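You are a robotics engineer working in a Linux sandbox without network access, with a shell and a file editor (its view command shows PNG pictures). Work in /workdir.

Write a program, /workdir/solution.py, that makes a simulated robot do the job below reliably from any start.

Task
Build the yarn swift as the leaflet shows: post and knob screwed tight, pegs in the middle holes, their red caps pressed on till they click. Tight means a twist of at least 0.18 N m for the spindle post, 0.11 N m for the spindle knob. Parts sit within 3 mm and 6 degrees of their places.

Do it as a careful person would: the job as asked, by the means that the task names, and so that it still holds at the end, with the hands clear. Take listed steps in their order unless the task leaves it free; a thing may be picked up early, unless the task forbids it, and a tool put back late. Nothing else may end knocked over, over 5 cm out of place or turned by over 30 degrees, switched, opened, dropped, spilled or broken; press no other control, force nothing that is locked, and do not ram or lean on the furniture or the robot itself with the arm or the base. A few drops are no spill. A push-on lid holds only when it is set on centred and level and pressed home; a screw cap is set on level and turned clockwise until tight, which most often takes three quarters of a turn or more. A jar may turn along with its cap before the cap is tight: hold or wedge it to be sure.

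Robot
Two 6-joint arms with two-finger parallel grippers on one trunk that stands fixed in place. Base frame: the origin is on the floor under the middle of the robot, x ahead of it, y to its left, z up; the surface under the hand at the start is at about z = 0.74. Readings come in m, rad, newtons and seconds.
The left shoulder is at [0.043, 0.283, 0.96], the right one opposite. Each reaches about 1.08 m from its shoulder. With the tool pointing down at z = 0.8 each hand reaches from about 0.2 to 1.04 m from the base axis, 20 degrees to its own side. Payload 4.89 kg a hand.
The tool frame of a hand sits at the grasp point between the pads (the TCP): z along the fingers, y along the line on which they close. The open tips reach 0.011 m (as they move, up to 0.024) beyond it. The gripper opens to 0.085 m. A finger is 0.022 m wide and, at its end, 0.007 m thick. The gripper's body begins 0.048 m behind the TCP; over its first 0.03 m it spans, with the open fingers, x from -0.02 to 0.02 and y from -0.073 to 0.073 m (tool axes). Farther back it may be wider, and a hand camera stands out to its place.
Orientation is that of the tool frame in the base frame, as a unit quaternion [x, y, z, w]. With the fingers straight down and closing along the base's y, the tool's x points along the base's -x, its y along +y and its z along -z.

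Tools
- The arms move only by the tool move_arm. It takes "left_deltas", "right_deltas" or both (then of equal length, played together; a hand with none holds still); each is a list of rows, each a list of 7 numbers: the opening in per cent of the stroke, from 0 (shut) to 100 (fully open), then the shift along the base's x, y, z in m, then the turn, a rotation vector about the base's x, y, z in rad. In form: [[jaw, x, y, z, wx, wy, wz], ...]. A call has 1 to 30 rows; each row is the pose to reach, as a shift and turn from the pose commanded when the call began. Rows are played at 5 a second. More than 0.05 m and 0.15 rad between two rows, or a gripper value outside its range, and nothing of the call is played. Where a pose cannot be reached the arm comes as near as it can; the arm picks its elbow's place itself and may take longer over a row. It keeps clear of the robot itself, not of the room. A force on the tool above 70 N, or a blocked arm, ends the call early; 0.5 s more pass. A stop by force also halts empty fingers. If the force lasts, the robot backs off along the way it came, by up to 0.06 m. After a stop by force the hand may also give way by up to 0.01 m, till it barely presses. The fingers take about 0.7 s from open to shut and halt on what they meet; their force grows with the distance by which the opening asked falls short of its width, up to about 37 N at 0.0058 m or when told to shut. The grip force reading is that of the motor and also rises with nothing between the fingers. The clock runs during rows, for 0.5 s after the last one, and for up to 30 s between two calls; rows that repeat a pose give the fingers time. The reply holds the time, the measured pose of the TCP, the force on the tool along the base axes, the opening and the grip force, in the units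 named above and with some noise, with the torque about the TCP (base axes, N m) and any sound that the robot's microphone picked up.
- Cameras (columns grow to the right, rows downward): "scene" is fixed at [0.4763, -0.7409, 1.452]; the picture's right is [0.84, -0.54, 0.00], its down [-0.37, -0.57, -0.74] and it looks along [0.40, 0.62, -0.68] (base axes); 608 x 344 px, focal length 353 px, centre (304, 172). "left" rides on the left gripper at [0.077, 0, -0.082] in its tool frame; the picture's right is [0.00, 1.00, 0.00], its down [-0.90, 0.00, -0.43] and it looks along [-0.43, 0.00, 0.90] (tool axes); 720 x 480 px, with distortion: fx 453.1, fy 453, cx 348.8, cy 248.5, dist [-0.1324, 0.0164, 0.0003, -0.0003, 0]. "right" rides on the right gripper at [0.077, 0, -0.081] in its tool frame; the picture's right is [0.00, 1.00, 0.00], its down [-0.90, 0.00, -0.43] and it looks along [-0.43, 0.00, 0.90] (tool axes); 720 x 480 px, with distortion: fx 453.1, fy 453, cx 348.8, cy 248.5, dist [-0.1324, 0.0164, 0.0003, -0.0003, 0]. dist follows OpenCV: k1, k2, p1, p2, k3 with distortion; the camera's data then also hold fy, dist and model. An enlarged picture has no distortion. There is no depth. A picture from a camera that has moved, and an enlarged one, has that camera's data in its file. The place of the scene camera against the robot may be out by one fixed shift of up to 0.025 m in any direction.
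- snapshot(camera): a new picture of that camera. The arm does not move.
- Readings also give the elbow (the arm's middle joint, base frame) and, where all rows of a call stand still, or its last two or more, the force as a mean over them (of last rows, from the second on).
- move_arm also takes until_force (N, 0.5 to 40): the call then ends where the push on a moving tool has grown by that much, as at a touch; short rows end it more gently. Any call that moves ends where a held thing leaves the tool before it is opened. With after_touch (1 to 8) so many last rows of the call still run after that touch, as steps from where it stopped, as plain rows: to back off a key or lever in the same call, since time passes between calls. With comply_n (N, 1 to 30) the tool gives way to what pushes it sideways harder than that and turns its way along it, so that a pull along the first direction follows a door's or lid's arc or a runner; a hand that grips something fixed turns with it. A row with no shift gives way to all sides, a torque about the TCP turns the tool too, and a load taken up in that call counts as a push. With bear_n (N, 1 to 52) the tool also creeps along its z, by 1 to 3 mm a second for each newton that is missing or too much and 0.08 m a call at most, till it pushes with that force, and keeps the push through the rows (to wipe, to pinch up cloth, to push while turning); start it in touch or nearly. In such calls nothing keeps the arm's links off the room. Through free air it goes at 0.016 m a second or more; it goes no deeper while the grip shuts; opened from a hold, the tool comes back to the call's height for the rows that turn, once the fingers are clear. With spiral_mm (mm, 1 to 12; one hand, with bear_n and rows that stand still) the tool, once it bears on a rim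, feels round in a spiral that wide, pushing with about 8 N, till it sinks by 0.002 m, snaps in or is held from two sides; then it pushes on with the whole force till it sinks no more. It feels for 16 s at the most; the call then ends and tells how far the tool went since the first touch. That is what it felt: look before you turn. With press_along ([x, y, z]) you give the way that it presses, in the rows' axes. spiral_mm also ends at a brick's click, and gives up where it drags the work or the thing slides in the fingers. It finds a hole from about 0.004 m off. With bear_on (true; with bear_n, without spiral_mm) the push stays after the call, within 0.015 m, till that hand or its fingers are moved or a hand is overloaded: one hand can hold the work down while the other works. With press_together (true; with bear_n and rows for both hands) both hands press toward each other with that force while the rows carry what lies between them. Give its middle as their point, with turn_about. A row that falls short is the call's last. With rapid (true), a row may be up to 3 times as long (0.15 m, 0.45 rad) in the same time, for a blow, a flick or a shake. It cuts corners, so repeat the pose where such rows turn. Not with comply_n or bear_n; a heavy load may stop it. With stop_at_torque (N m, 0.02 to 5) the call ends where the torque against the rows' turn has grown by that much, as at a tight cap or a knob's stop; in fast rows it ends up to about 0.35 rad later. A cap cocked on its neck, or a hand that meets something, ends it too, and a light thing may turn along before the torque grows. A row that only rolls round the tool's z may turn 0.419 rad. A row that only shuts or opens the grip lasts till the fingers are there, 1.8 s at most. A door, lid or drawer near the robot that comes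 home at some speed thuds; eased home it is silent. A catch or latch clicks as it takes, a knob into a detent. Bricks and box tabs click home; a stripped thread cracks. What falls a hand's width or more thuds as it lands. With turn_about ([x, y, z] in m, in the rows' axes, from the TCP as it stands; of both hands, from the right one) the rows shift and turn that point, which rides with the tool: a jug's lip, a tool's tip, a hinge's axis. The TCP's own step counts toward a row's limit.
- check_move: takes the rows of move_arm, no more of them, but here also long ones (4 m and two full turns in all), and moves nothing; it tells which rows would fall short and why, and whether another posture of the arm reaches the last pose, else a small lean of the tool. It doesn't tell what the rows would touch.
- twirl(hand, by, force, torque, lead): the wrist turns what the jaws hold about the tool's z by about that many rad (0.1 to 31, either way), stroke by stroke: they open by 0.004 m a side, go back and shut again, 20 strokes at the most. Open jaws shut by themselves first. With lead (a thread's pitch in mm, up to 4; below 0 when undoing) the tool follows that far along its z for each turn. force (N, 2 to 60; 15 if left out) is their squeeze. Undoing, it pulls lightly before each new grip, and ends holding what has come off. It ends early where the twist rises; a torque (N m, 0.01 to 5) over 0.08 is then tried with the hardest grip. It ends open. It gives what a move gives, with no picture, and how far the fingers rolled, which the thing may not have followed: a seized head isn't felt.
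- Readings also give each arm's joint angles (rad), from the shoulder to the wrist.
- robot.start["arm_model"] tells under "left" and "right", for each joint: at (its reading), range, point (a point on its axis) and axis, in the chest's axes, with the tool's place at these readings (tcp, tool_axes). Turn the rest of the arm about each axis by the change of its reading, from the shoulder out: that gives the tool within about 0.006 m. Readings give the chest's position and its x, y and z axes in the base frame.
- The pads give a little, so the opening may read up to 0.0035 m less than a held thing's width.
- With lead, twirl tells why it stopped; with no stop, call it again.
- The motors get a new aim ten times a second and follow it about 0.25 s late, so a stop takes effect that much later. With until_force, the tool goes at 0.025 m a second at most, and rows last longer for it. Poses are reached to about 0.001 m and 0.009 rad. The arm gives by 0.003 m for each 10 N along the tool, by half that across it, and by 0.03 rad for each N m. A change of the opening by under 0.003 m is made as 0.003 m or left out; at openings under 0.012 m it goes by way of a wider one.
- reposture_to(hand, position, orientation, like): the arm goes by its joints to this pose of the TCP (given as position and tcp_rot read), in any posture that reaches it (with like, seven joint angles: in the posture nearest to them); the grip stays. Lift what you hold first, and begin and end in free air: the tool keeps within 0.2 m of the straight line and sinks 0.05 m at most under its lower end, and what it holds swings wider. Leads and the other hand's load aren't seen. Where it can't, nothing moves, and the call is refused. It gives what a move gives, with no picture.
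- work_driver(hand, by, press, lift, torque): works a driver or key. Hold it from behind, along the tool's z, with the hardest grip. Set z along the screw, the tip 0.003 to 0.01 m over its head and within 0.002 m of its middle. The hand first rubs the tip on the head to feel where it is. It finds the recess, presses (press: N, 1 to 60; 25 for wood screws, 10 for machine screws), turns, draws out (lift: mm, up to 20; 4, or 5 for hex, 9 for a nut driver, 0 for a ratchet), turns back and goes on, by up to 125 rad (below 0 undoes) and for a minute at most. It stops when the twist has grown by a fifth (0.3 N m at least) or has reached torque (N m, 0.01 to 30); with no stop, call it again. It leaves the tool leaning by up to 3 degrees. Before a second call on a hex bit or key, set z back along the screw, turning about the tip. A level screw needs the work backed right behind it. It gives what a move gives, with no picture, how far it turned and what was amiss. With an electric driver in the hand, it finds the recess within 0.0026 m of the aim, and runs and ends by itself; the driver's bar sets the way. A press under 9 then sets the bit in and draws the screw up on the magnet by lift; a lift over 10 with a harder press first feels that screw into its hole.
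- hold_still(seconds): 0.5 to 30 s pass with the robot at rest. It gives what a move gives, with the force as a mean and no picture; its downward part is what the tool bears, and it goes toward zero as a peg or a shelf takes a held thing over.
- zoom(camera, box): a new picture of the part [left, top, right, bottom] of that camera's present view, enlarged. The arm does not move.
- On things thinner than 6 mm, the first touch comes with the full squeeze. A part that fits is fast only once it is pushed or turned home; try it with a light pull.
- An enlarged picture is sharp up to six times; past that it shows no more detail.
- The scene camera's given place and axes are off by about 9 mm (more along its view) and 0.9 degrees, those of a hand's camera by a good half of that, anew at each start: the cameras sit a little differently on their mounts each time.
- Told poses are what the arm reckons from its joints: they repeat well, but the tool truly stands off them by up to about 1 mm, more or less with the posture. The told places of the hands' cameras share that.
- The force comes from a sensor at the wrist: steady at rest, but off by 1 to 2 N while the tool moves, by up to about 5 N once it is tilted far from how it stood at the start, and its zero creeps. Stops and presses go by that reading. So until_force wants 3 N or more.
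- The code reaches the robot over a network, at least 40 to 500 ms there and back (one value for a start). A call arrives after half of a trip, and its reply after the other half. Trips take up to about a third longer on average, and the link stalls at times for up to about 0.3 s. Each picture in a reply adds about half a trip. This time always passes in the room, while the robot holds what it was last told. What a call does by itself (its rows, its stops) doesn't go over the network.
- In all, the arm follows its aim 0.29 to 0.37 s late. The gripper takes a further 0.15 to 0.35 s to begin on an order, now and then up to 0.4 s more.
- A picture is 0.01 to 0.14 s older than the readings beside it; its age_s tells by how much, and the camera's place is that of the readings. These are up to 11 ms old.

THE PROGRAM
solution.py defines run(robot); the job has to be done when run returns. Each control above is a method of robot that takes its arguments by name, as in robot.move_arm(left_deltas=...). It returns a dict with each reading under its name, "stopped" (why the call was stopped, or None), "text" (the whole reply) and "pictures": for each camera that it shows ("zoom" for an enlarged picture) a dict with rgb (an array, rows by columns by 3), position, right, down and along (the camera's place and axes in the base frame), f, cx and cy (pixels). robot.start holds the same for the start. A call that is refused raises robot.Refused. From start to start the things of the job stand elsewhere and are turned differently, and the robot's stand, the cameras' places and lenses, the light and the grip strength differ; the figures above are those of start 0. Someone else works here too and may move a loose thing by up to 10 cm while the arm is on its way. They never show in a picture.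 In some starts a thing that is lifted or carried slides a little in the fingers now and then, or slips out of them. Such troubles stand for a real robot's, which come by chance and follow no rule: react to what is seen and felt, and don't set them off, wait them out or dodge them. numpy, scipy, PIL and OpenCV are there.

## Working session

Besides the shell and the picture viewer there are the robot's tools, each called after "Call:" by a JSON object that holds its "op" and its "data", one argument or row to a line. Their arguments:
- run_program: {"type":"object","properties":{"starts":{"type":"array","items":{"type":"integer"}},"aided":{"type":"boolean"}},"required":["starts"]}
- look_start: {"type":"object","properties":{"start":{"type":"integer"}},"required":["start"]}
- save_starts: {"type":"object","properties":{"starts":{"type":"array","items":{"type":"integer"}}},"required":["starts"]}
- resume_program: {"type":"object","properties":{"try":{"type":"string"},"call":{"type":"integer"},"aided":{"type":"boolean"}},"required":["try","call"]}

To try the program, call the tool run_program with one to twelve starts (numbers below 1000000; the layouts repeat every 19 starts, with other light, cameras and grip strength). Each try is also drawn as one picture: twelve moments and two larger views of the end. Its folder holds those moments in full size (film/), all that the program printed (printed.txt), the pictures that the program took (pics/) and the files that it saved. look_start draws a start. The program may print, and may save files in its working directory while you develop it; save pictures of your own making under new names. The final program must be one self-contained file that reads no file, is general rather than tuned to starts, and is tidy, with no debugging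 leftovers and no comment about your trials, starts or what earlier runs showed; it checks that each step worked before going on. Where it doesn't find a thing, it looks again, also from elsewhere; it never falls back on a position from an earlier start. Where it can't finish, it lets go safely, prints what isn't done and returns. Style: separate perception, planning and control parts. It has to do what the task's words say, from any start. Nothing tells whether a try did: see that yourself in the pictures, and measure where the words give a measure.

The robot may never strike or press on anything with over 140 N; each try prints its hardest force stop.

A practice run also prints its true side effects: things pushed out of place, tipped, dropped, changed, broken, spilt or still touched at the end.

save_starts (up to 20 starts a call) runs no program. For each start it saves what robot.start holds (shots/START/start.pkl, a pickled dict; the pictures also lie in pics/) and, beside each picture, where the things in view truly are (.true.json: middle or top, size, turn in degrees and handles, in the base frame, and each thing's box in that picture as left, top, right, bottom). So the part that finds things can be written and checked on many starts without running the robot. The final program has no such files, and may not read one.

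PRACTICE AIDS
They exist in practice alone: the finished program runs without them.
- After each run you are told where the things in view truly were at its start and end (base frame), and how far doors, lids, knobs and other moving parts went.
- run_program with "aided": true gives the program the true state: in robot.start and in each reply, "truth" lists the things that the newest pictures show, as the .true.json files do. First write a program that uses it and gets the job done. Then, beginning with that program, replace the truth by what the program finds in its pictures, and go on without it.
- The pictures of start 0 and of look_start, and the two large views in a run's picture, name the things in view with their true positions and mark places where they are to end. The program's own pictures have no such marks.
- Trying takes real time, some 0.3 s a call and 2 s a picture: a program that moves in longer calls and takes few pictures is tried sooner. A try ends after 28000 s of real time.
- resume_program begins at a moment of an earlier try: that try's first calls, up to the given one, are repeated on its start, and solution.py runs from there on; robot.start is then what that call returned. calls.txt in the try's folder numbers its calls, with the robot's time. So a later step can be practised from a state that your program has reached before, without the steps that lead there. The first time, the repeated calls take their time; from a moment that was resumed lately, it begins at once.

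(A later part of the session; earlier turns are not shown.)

```bash
cd /workdir && sed -n '1,427p' src/a_model.py
```

```text
"""Build a yarn swift with two arms.

The file has five parts: the model of the parts and of the gripper, perception, planning,
control, and the job itself.  Lengths are in metres, angles in radians, forces in newtons.
A pose is a 4 x 4 matrix; a part's origin is the middle of its underside, with z up.
"""
import copy
import functools
import itertools
from dataclasses import dataclass, field, replace

import cv2
import numpy as np
from scipy.optimize import least_squares
from scipy.spatial.transform import Rotation

# ======================================================================================
# Model
# ======================================================================================

MM = 0.001
UP = np.array([0.0, 0.0, 1.0])
TABLE_Z = 0.74


class Trouble(Exception):
    """A step did not go as planned."""


class Surprise(Trouble):
    """A closer look has shown that a step has to be planned anew."""


def turn(axis, angle):
    return Rotation.from_rotvec(np.asarray(axis, float) * angle).as_matrix()


def pose(position=(0, 0, 0), rotation=np.eye(3)):
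    matrix = np.eye(4)
    matrix[:3, :3], matrix[:3, 3] = rotation, position
    return matrix


def upright(x, y, z=TABLE_Z, yaw=0.0):
    return pose((x, y, z), turn(UP, yaw))


def shifted(frame, offset):
    return pose(frame[:3, 3] + offset, frame[:3, :3])


def inverse(frame):
    return pose(-frame[:3, 3] @ frame[:3, :3], frame[:3, :3].T)


def change_between(start, end):
    """The shift and the rotation vector that take one pose to another."""
    return np.concatenate([end[:3, 3] - start[:3, 3], Rotation.from_matrix(end[:3, :3] @ start[:3, :3].T).as_rotvec()])


def changed(frame, change):
    return pose(frame[:3, 3] + change[:3], Rotation.from_rotvec(change[3:]).as_matrix() @ frame[:3, :3])


def to_world(frame, points):
    return np.asarray(points) @ frame[:3, :3].T + frame[:3, 3]


def to_local(frame, points):
    return (np.asarray(points) - frame[:3, 3]) @ frame[:3, :3]


def yaw_of(frame):
    return np.arctan2(frame[1, 0], frame[0, 0])


def heading(angle):
    return np.array([np.cos(angle), np.sin(angle), 0.0])


def wrap(angle, period=2 * np.pi):
    return (angle + period / 2) % period - period / 2


def flat_distance(a, b):
    return float(np.linalg.norm(a[:2, 3] - b[:2, 3]))


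@dataclass
class Solid:
    """A box, or a cylinder about its own z, given by its middle and its half sizes."""
    frame: np.ndarray
    half: np.ndarray
    round: bool = False

    def placed(self, frame):
        return Solid(frame @ self.frame, self.half, self.round)

    def grown(self, margin):
        return Solid(self.frame, self.half + margin, self.round)

    def extent(self):
        """Half the sizes of an upright box about it."""
        return abs(self.frame[:3, :3]) @ self.half

    def distance(self, points):
        local = np.abs(to_local(self.frame, points))
        if self.round:
            local = np.stack([np.hypot(local[..., 0], local[..., 1]), local[..., 2]], -1)
        out = local - (self.half[1:] if self.round else self.half)
        return np.linalg.norm(np.maximum(out, 0), axis=-1) + np.minimum(out.max(-1), 0)

    def hides(self, eye, points, margin):
        """Tell for each point whether the solid, grown by margin, lies between it and the eye."""
        start = to_local(self.frame, eye)
        ray = to_local(self.frame, points) - start + 1e-12
        half = self.half + margin
        a, b = (-half - start) / ray, (half - start) / ray
        near, far = np.minimum(a, b), np.maximum(a, b)
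        if self.round:
            square = (ray[..., :2] ** 2).sum(-1)
            middle = -(ray[..., :2] @ start[:2]) / square
            spread = np.sqrt(np.maximum(middle ** 2 - (start[:2] @ start[:2] - half[0] ** 2) / square, 0))
            near[..., :2], far[..., :2] = (middle - spread)[..., None], (middle + spread)[..., None]
        return np.maximum(near.max(-1), 0) < np.minimum(far.min(-1), 1)

    def spheres(self):
        """Spheres that fill the solid and points on its edges, as rows of x, y, z and radius."""
        radius = self.half.min()
        counts = np.ceil(2 * (self.half - radius) / max(radius, 8 * MM)).astype(int) + 1
        centres = np.array(list(itertools.product(*map(np.linspace, radius - self.half, self.half - radius, counts))))
        if self.round:
            centres = centres[np.hypot(*centres[:, :2].T) <= self.half[0] - radius + MM]
            edges = np.array([heading(angle) * self.half[0] + UP * end * self.half[2]
                              for angle in np.arange(10) * np.pi / 5 for end in (-1, 1)])
        else:
            counts = np.ceil(2 * self.half / 0.014).astype(int) + 1
            edges = np.array(list(itertools.product(*map(np.linspace, -self.half, self.half, counts))))
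            edges = edges[np.isclose(abs(edges), self.half).sum(1) >= 2]
        radii = np.concatenate([np.full(len(centres), radius), np.zeros(len(edges))])
        return np.column_stack([to_world(self.frame, np.vstack([centres, edges])), radii])


def box(low, high):
    low, high = np.array(low, float), np.array(high, float)
    return Solid(pose((low + high) / 2), np.abs(high - low) / 2)


def cylinder(radius, bottom, top):
    return Solid(pose((0, 0, (bottom + top) / 2)), np.array([radius, radius, (top - bottom) / 2]), True)


@dataclass
class Shape:
    """What a part fills, and the edges by which it shows in a picture."""
    solids: list
    lines: list = field(default_factory=list)       # straight edges: pairs of points
    rims: list = field(default_factory=list)        # level circles: x, z, radius
    profiles: list = field(default_factory=list)    # turned surfaces: radius and z, from below

    def bottom(self, frame):
        """The height of the lowest point in a pose."""
        heights = [to_world(frame, line)[:, 2] for line in self.lines]
        heights += [frame[2, 3] + profile @ (-np.hypot(*frame[2, :2]), frame[2, 2]) for profile in self.profiles]
        return np.concatenate(heights).min()


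def prism_lines(outline, width):
    corners = [[np.array([x, side * width / 2, z]) for x, z in outline] for side in (-1, 1)]
    lines = [(ring[i - 1], ring[i]) for ring in corners for i in range(len(ring))]
    return lines + list(zip(*corners))


def fixture_shape(length, width, height):
    """A block that is screwed to the table by a tab at either end."""
    end, side = length / 2, width / 2
    solids = [box((-end, -side, 0), (end, side, height)),
              box((-end - 0.016, -8 * MM, 0), (end + 0.016, 8 * MM, 4 * MM))]
    return Shape(solids, prism_lines([(-end, 0), (end, 0), (end, height), (-end, height)], width))


def bar_shape(size, notch_up, rims):
    length, width, height, notch = size
    end, gap, side = length / 2, notch / 2, width / 2
    back, face = (0, height) if notch_up else (height, 0)
    outline = [(-end, back), (end, back), (end, face), (gap, face), (gap, height / 2),
               (-gap, height / 2), (-gap, face), (-end, face)]
    solids = [box((-end, -side, 0), (-gap, side, height)), box((gap, -side, 0), (end, side, height)),
              box((-end, -side, back), (end, side, height / 2))]
    return Shape(solids, prism_lines(outline, width), rims)


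def turned_shape(profiles, cylinders, rims=()):
    """All arguments are in millimetres."""
    return Shape([cylinder(*np.multiply(c, MM)) for c in cylinders],
                 rims=[(0, z * MM, radius * MM) for radius, z in rims],
                 profiles=[np.array(profile) * MM for profile in profiles])


def joined(turned, other):
    return Shape(turned.solids + other.solids, other.lines, other.rims, turned.profiles)


# A bar's size is its length, its width, its height and the width of its notch.
BASE_SIZE = BASE_LENGTH, BASE_WIDTH, BASE_HEIGHT, _ = 0.260, 0.040, 0.022, 0.0412
ARM_SIZE = ARM_LENGTH, ARM_WIDTH, ARM_HEIGHT, _ = 0.400, 0.032, 0.018, 0.0328
BARS = {"lower base": BASE_SIZE, "upper base": BASE_SIZE, "lower arm": ARM_SIZE, "upper arm": ARM_SIZE}
PEG_HOLES = (0.10, 0.14, 0.18)
RACK_SIZE, RACK_PITCH = (0.180, 0.034, 0.020), 0.050
HOLDER_SIZE, HOLDER_SEAT = (0.098, 0.040, 0.006), 0.015
CAP_HEIGHT = 0.021
TWISTS = {"post": 0.18, "knob": 0.11}       # in N m: what counts as tight

ARM_HOLES = [(side * x, z, 5 * MM) for side in (-1, 1) for x in PEG_HOLES for z in (0, ARM_HEIGHT)]
STUD = turned_shape([[(3, 11), (3, 31), (2, 32)]], [(3, 11, 32)])
SHAPES = {
    "lower base": joined(STUD, bar_shape(BASE_SIZE, True, [])),
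    "upper base": bar_shape(BASE_SIZE, False, [(0, z, 3.5 * MM) for z in (BASE_HEIGHT / 2, BASE_HEIGHT)]),
    "lower arm": bar_shape(ARM_SIZE, True, ARM_HOLES + [(0, z, 4.4 * MM) for z in (0, ARM_HEIGHT / 2)]),
    "upper arm": bar_shape(ARM_SIZE, False, ARM_HOLES + [(0, z, 4.4 * MM) for z in (ARM_HEIGHT / 2, ARM_HEIGHT)]),
    "post": turned_shape([[(14, 0), (14, 39.3), (13.3, 40)], [(4, 40), (4, 75.5)], [(3, 75.5), (3, 84.2), (2.2, 85)]],
                         [(14, 0, 40), (4, 40, 75.5), (3, 75.5, 85)]),
    "washer": turned_shape([[(13.5, 0), (14, 0.5), (14, 2.5), (13.5, 3)]], [(14, 0, 3)], [(5.0, 3)]),
    "spacer": turned_shape([[(17.5, 0), (18, 0.5), (18, 9.5), (17.5, 10)]], [(18, 0, 10)], [(4.4, 10)]),
    "knob": turned_shape([[(9, 0), (9, 8)], [(14.3, 8), (15, 10), (15, 20.3), (13, 24)]], [(9, 0, 8), (15, 8, 24)]),
    "peg": turned_shape([[(3.3, -15.8), (4.7, -14.4), (4.7, 0)], [(7.5, 0.2), (7.5, 74.8)],
                         [(3.5, 75), (3.5, 81.9), (2.4, 83)]], [(4.7, -16, 0), (7.5, 0, 75), (3.5, 75, 83)]),
    "cap": turned_shape([[(8, 0), (10.3, 2.3), (11.75, 6.4), (11.75, 11.8), (9.9, 16.5), (5.9, 19.6), (0.1, 20.5)]],
                        [(12, 0, 21)], [(3.6, 0)]),
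    "rack": fixture_shape(*RACK_SIZE),
    "holder": fixture_shape(*HOLDER_SIZE),
}


@dataclass(eq=False)
class Part:
    """One thing on the table; its state is 'loose', 'held', 'built', 'fixed' or 'lost'."""
    kind: str
    frame: np.ndarray = None
    state: str = "lost"
    origin: np.ndarray = None       # where a hand last took it from

    def solids(self):
        return [solid.placed(self.frame) for solid in SHAPES[self.kind].solids]

    def ground(self):
        """The height of what it rests on."""
        return max(TABLE_Z, SHAPES[self.kind].bottom(self.frame))

    def settle(self, frame, state="loose"):
        self.frame, self.state = frame, "lost" if frame is None else state


@dataclass(eq=False)
class Seat:
    """Where a part belongs in the swift."""
    kind: str
    place: np.ndarray       # in the frame of the base, or of the arms for what turns with them
    entry: float            # how far above that place the part first meets the swift
    turns: bool = False
    part: Part = None
    fast: bool = False      # its part is in and, where that is asked, screwed tight or clicked home
    presses: int = 0


HOLE_PLACES = [PEG_HOLES[1] * heading(i * np.pi / 2) for i in range(4)]


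def leaflet_steps():
    """The steps of the leaflet in their order; a step is a list of seats for one kind of part."""
    def on_axis(kind, z, entry, yaw=0.0, turns=False):
        return [Seat(kind, upright(0, 0, z * MM, yaw), entry * MM, turns)]

    def on_arms(kind, z, entry):
        return [Seat(kind, pose(hole + UP * z * MM), entry * MM, True) for hole in HOLE_PLACES]

    return [on_axis("lower base", 0, 0), on_axis("upper base", 0, 22, np.pi / 2), on_axis("post", 22, 10),
            on_axis("washer", 62, 45), on_axis("spacer", 65, 42),
            on_axis("lower arm", 75, 32, 0, True), on_axis("upper arm", 75, 23, np.pi / 2, True),
            on_axis("washer", 93, 14), on_axis("knob", 97.5, 9.5), on_arms("peg", 93, 16), on_arms("cap", 168, 8)]


def rack_seats(rack):
    return [rack @ pose(((i - 1.5) * RACK_PITCH, 0, RACK_SIZE[2])) for i in range(4)]


def body_middle(kind):
    """The middle of a bar, or of the thickest piece of a turned part, in the part's own frame."""
    if kind in BARS:
        return UP * BARS[kind][2] / 2
    return max(SHAPES[kind].solids, key=lambda solid: solid.half[0]).frame[:3, 3]


def long_axis(kind, frame):
    return frame[:3, 0 if kind in BARS else 2]


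def resting(kind, x, y, yaw=0.0, pitch=0.0, roll=0.0):
    """The pose of a part that touches the table in some attitude, with the middle of its body over x, y."""
    rotation = Rotation.from_euler("xyz", (roll, pitch, yaw)).as_matrix()
    frame = pose((x, y, 0) - rotation @ body_middle(kind), rotation)
    return shifted(frame, UP * (TABLE_Z - SHAPES[kind].bottom(frame)))


class Scene:
    """What is known of the table and of the swift so far."""

    def __init__(self):
        self.steps = leaflet_steps()
        self.seats = [seat for step in self.steps for seat in step]
        self.parts = [Part(kind) for kind in [seat.kind for seat in self.seats] + ["rack", "holder"]]
        self.leaflet, self.table_edge, self.holder_seats = None, 0.5, []
        self.site = None                    # where the swift is to stand
        self.base = self.rotor = None       # the frames of its foot and of its arms

    def all_of(self, kind):
        return [part for part in self.parts if part.kind == kind]

    def one(self, kind):
        return self.all_of(kind)[0]

    def in_state(self, state):
        return [part for part in self.parts if part.state == state]

    def solids(self, without=()):
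        solids = [] if self.leaflet is None else [self.leaflet]
        for part in self.parts:
            if part.state not in ("lost", "held") and part not in without:
                solids += part.solids()
        return solids

    def stores(self, kind):
        """The free places for a kind of part in the peg rack or on the washer holder."""
        rack = self.one("rack").frame
        frames = {"washer": self.holder_seats, "peg": [] if rack is None else rack_seats(rack)}.get(kind, [])
        return [frame for frame in frames
                if all(flat_distance(part.frame, frame) > 0.01 for part in self.in_state("loose"))]

    def open_seats(self):
        """The unfinished seats of the first step that is not done."""
        steps = ([seat for seat in step if not seat.fast] for step in self.steps)
        return next((seats for seats in steps if seats), [])

    def built(self, turns):
        return [seat for seat in self.seats if seat.part is not None and seat.turns == turns]

    def place_of(self, seat):
        return (self.rotor if seat.turns else self.base) @ seat.place

    def move_swift(self, base, rotor):
        self.base, self.rotor = base, rotor
        for seat in self.built(False) + self.built(True):
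            seat.part.frame = self.place_of(seat)

    def shift_swift(self, offset):
        self.move_swift(shifted(self.base, offset), shifted(self.rotor, offset))

    def fill(self, seat, part):
        seat.part, seat.fast = part, seat.kind not in ("post", "knob", "cap")
        part.settle(self.place_of(seat), "built")

    def vacate(self, seat):
        seat.part.state, seat.part, seat.fast = "lost", None, False


JAW_STROKE = 0.085
CAMERA_PLACE = (0.077, 0.0, -0.082)
FINGER_HALF_WIDTH = 0.011


def finger_reach(opening):
    """How far the finger tips stand out beyond the tool point."""
    return float(np.interp(opening, [0, 0.015, 0.029, 0.047, 0.066, 0.085],
                           [0.0242, 0.0243, 0.0237, 0.0215, 0.0175, 0.011]))


def finger_solids(opening):
    """The fingers and their linkage in the tool frame."""
    tip, inner = finger_reach(opening), opening / 2
    knuckle = np.interp(opening, [0.0, 0.047, 0.085], [0.064, 0.068, 0.075])
    solids = []
    for side in (-1, 1):
        solids += [box((-0.011, side * inner, tip - 0.038), (0.011, side * (inner + 0.008), tip)),
                   box((-0.011, side * inner, tip - 0.038), (0.011, side * (inner + 0.015), tip - 0.006)),
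                   box((-0.018, side * inner, tip - 0.070), (0.018, side * (inner + 0.032), tip - 0.040)),
                   box((-0.015, side * 0.02, -0.092), (0.015, side * knuckle, -0.052))]
    return solids


HAND_BODY = [box((-0.018, -0.035, -0.10), (0.018, 0.035, -0.048)),      # palm
             cylinder(0.039, -0.18, -0.098),
             box((0.063, -0.016, -0.116), (0.099, 0.016, -0.082)),      # camera
             box((0.035, -0.008, -0.126), (0.070, 0.008, -0.104)),      # its bracket
             box((-0.057, -0.019, -0.121), (-0.030, 0.019, -0.082))]    # plug housing


@functools.lru_cache(maxsize=None)
def hand_spheres(opening):
    return np.vstack([solid.spheres() for solid in finger_solids(opening) + HAND_BODY])


@functools.lru_cache(maxsize=None)
def part_spheres(kind):
    return np.vstack([solid.spheres() for solid in SHAPES[kind].solids])


def moved_spheres(spheres, frame):
    return np.column_stack([to_world(frame, spheres[:, :3]), spheres[:, 3]])


def placed_spheres(kind, frame):
    return moved_spheres(part_spheres(kind), frame)


def solids_near(solids, low, high, margin):
    """Those solids that may come within a margin of the box between two corners."""
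    for solid in solids:
        extent = solid.extent() + margin
        if ((solid.frame[:3, 3] + extent > low) & (solid.frame[:3, 3] - extent < high)).all():
            yield solid


def clearance(spheres, solids, enough=0.03):
    """The least gap between spheres and solids, counted up to 'enough'."""
    low, high = (spheres[:, :3] - spheres[:, 3:]).min(0), (spheres[:, :3] + spheres[:, 3:]).max(0)
    return min([enough] + [(solid.distance(spheres[:, :3]) - spheres[:, 3]).min()
                           for solid in solids_near(solids, low, high, enough)])
```

```bash
cd /workdir && cat dev/capdip.py; cat dev/ed.py; cat exp/note.py exp/nat.py exp/go.py exp/drops.py exp/force.py; ls exp
```

```text
exec(open('/workdir/dev/clean.py').read())
LOG=[]
def note(*a): LOG.append(a)
def rock(sc,view,seat,frame,load):
    return dip_of_hole(sc,view,seat,frame,load)*1000,LOG[-1][2],LOG[-1][3]
def measure(sc,snap,vseat,vlow):
    refit_swift(sc,[snap])
    seat=min(sc.steps[-1],key=lambda s:np.linalg.norm(vseat.project(sc.place_of(s)[:3,3])-vseat.size/2))
    goal=locate_seat(sc,vseat,seat,[]); arm=arm_of(sc,seat)
    spread=(0.7*MM,0.7*MM,0.3*MM,0.003,0.01,0.02)
    ref=fit_shape([snap,vseat],alone(arm.kind),arm.frame,spread,sc.solids([arm]),arm.frame[:3,:3],reach=1.5*MM)
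    load=[s.grown(2*MM) for s in Part('cap',goal).solids()]
    seat=sc.steps[-2][sc.steps[-1].index(seat)]
    return (ref.support,*rock(sc,vlow,seat,ref.frame,load))
def job(run):
    L=[l.replace('[',' ').replace(']',' ').split() for l in open(f'/workdir/runs/{run}/log.txt')]; out=[]; wait=False
    for w in L:
        if len(w)<2 or not w[0].isdigit(): continue
        if w[1]=='STATE': st=int(w[0])
        if w[1]=='swift' and w[2]=='True': snap=int(w[0])
        if w[1:3]==['seat','cap']: seatc=int(w[0]); wait=True
        if w[1]=='lowered': low=w[2:5]
        if wait and w[1:4]==['in','hand','cap']:
            wait=False; W=state(run,st); c=int(w[0])
            r=measure(W.scene,views(run,snap,snap,W,.023)[0],views(run,seatc,seatc,W)[0],views(run,c,c,W)[0])
            out.append(r); print(run,c,low,np.round(r,2),flush=True)
    return out
if __name__=='__main__' and len(sys.argv)>1:
    from multiprocessing import Pool
    with Pool(2) as P: R=sum(P.map(job,sys.argv[1:],1),[])
    print(np.round(np.sort([r[1] for r in R]),1))
def edit(p,pairs):
    p='/workdir/'+p; s=open(p).read()
    for a,b in pairs:
        if isinstance(a,tuple):
            assert s.count(a[0])==1,(p,a[0],s.count(a[0]))
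            i=s.index(a[0]); j=s.index(a[1],i+1) if a[1] else len(s); s=s[:i]+b+s[j:]
        else:
            assert s.count(a)==1,(p,a,s.count(a)); s=s.replace(a,b)
    open(p,'w').write(s)

import pickle, base64, traceback, time, zlib
np.set_printoptions(suppress=True,precision=2,linewidth=200)
class Spy:
    calls=0; t=0
    def __init__(self,robot): self._r=robot; self.start=robot.start; self.Refused=robot.Refused
    def __getattr__(self,name):
        f=getattr(self._r,name)
        def g(**k):
            r=f(**k); Spy.calls+=1; Spy.t=r.get('time_s',Spy.t)
            if r.get('heard'): note('  HEARD',name,r['heard'],[l for l in r['text'].split('\n') if 'snap' in l.lower()][:2] if 'snap' in r['heard'] else '')
            if r.get('stopped') and not ({'until_force','bear_n'}&set(k)): note('  STOPPED',r['stopped'])
            return r
        return g
def note(*a):
    with open('log.txt','a') as f: print(Spy.calls,*[round(float(x),3) if isinstance(x,(float,np.floating)) else x for x in a],file=f)
def save_state(w):
    c=w.scene
    st=dict(calls=Spy.calls,parts=[(p.frame,p.state,p.origin) for p in c.parts],seats=[None if s.part is None else c.parts.index(s.part) for s in c.seats],fast=[s.fast for s in c.seats],
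      leaf=None if c.leaflet is None else (c.leaflet.frame,c.leaflet.half),
      plain={k:v for k,v in vars(c).items() if isinstance(v,(np.ndarray,float,int,bool,str,type(None))) or k=='holder_seats'},
      hands={s:dict(mount=h.mount,aim=h.aim,opening=h.opening,aim_readings=h.aim_readings,first_tool=h.first_tool,
         first_picture={k:(v if k!='rgb' else np.zeros_like(v)) for k,v in h.first_picture.items()},
         load=None if h.load is None else c.parts.index(h.load),grasp=None if h.grasp is None else dict(vars(h.grasp))) for s,h in w.hands.items()})
    open(f'state_{Spy.calls}.z','wb').write(zlib.compress(pickle.dumps(st))); note('STATE',round(Spy.t))
def load_state(robot,blob):
    st=pickle.loads(zlib.decompress(base64.b64decode(blob))); robot.start.setdefault('pictures',{})
    for s in st['hands']: robot.start['pictures'][s]=st['hands'][s]['first_picture']
    w=Builder(robot); c=w.scene; Spy.calls=st['calls']; vars(c).update(st['plain']); c.site=c.base if c.site is None else c.site
    for p,(f,s,o) in zip(c.parts,st['parts']): p.frame,p.state,p.origin=f,s,o
    for s,i in zip(c.seats,st['seats']): s.part=None if i is None else c.parts[i]
    for s,f in zip(c.seats,st.get('fast',[i is not None for i in st['seats']])): s.fast=f
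    c.leaflet=None if st['leaf'] is None else Solid(*st['leaf'])
    for s,d in st['hands'].items():
        h=w.hands[s]; vars(h).update(d); h.load=None if d['load'] is None else c.parts[d['load']]; h.grasp=None if d['grasp'] is None else Grasp(**d['grasp'])
    return w
def begin(robot):
    robot=Spy(robot)
    if 'BLOBS' in globals(): return load_state(robot,BLOBS[min(BLOBS,key=lambda t:abs(t-robot.start['time_s']))])
    if 'BLOB' in globals(): return load_state(robot,BLOB)
    w=Builder(robot); w.first_look(); w.choose_site(); note('site',w.scene.base[:2,3],yaw_of(w.scene.base)); save_state(w); return w
_co=Builder.carry_out
def carry_out(self,move):
    if Spy.t>2600: raise RuntimeError('time cap')
    return _co(self,move)
Builder.carry_out=carry_out
MOST_TROUBLES=10
def run(robot):
    try:
        w=begin(robot)
        try: w.build(); note('BUILT'); print('BUILT')
        except Trouble as e: note('GAVE UP',e)
        w.stand_clear()
    except Exception: note('CRASH',traceback.format_exc()); print(traceback.format_exc()[-600:])
IDS={(0.4992, 0.2551, 1.0432): 3, (0.6921, 0.3006, 1.0252): 8, (0.5437, 0.2438, 1.0471): 5, (0.5903, 0.2462, 1.0219): 17, (0.5943, 0.2752, 0.9908): 9, (0.5412, 0.1468, 0.9932): 2, (0.5416, 0.2444, 1.0048): 11, (0.5859, 0.2091, 1.0055): 13, (0.5386, 0.1538, 1.0029): 6, (0.5295, 0.1835, 0.9833): 14, (0.6062, 0.3241, 1.0221): 7, (0.5489, 0.2252, 0.9833): 0, (0.7186, 0.2938, 0.984): 10, (0.5495, 0.3877, 1.0318): 18, (0.578, 0.1692, 1.0576): 15, (0.5934, 0.2955, 1.0583): 12, (0.5848, 0.3085, 0.9825): 16, (0.59, 0.262, 1.0895): 4, (0.5793, 0.2382, 1.0303): 1}
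# practice only: open the fingers during a carry.  PLAN[start] = [(kind, n-th carry, share of the way or 'lean')]
_follow=Hand.follow; _count={}
def follow(self,stops):
    if self.load is not None:
        k=self.load.kind; _count[k]=_count.get(k,0)+1
        for kind,n,how in PLAN.get(IDS.get(tuple(self.link.robot.start['left_position'])),[]):
            if kind==k and n==_count[k]:
                note('INJECT',kind,how); keep=self.opening
                if how=='lean':
                    p=self.pads; a=self.load.frame[:3,0]
                    for s in (1,-1):
                        t=pose(p+UP*.02,turn(a,s*1.1))@shifted(self.aim,-p)
                        if self.arm.posture(t,.1) is not None: break
                    self.slide(t); self.opening=.085; self.play([self.aim]*4); self.opening=keep
                    self.slide(shifted(self.aim,UP*.05))
                elif isinstance(how,tuple):
                    W=Hand.shop; c=W.scene; r,a,z=how; d=heading(yaw_of(c.base)+a) if r>0 else 0
                    spots=[c.base[:3,3]+r*heading(yaw_of(c.base)+np.pi/4+i*np.pi/2+a) for i in range(4)] if r>0 else [c.one('rack').frame[:3,3]+(a,-r,0)]
                    p=min(spots,key=lambda p:np.linalg.norm(p-self.load.frame[:3,3])); p[2]=z
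                    _count[k]+=100; W.travel(self,shifted(self.aim,p-self.load.frame[:3,3])); _count[k]-=100
                    self.opening=keep+.018; self.play([self.aim]*4); self.set_jaws(keep)
                else:
                    way=stops[:1]+[q for a,b in zip(stops,stops[1:]) for q in self.arm.sweep(a,b,.02,.08)]; i=int(len(way)*how)
                    if i>18: self.play([self.arm.tool(q) for q in way[:i-18]])
                    tools=[self.arm.tool(q) for q in way[max(i-18,0):i+6]]; rows=self.rows(tools)
                    for r in rows[self.side+'_deltas'][-6:]: r[0]=min(100,r[0]+20)
                    self.arrive(self.link.call('move_arm',**rows),tools)
                    self.set_jaws(keep)
                self.play([self.aim]*4)
    return _follow(self,stops)
Hand.follow=follow
# practice only: forced tows, shoves and nudges.  FORCE[start] = [(action, kind of the open seat, seats of that kind still open, part kind)]
_init=Workshop.__init__
def init(self,robot): _init(self,robot); Hand.shop=self
Workshop.__init__=init
_next=Planner.next_move; _done=set(); _shove=[]
def next_move(self):
    c=self.scene; seats=[s for s in c.open_seats() if s.part is None]
    for job in FORCE.get(IDS.get(tuple(Hand.shop.link.robot.start['left_position'])),[]):
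        act,kind,n,what=job
        if job in _done or not seats or seats[0].kind!=kind or len(seats)>n: continue
        if act=='nudge':
            ps=[p for p in c.all_of(what) if p.state=='loose' and (what!='peg' or not stands(p))]
            if not ps: continue
            _done.add(job); m=self.nudge(ps[0])
        elif act=='home': _done.add(job); m=self.way_home()
        else:
            _done.add(job); m=next((self.tow(o) for o in self.offsets_aside((.06,)) if not self.in_the_way(o) and self.tow(o)),None)
            if m and act=='shove': _shove.append(1)
        note('FORCE',job,m is not None and (m.goal-m.part.frame)[:2,3])
        if m: return m
    return _next(self)
Planner.next_move=next_move
_drag=Builder.drag
def drag(self,hand,move):
    if not _shove: return _drag(self,hand,move)
    _shove.clear(); c=self.scene; keep=c.base,c.rotor; self.survey=lambda:None
    _drag(self,hand,move); del self.survey; self.park(hand); note('SHOVED to',c.base[:2,3]*1000); c.move_swift(*keep)
Builder.drag=drag
drops.py
e1.py
e10.py
e11.py
e12.py
e2.py
e3.py
e4.py
e5.py
e6.py
e7.py
e8.py
e9.py
force.py
go.py
k1.py
k2.py
lib0.py
m1.py
nat.py
note.py
p48.py
p49.py
p54.py
pc.py
v1.py
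v2.py
v3.py
v4.py
v5.py
watch.py
x50.py
x51.py
x53.py
```

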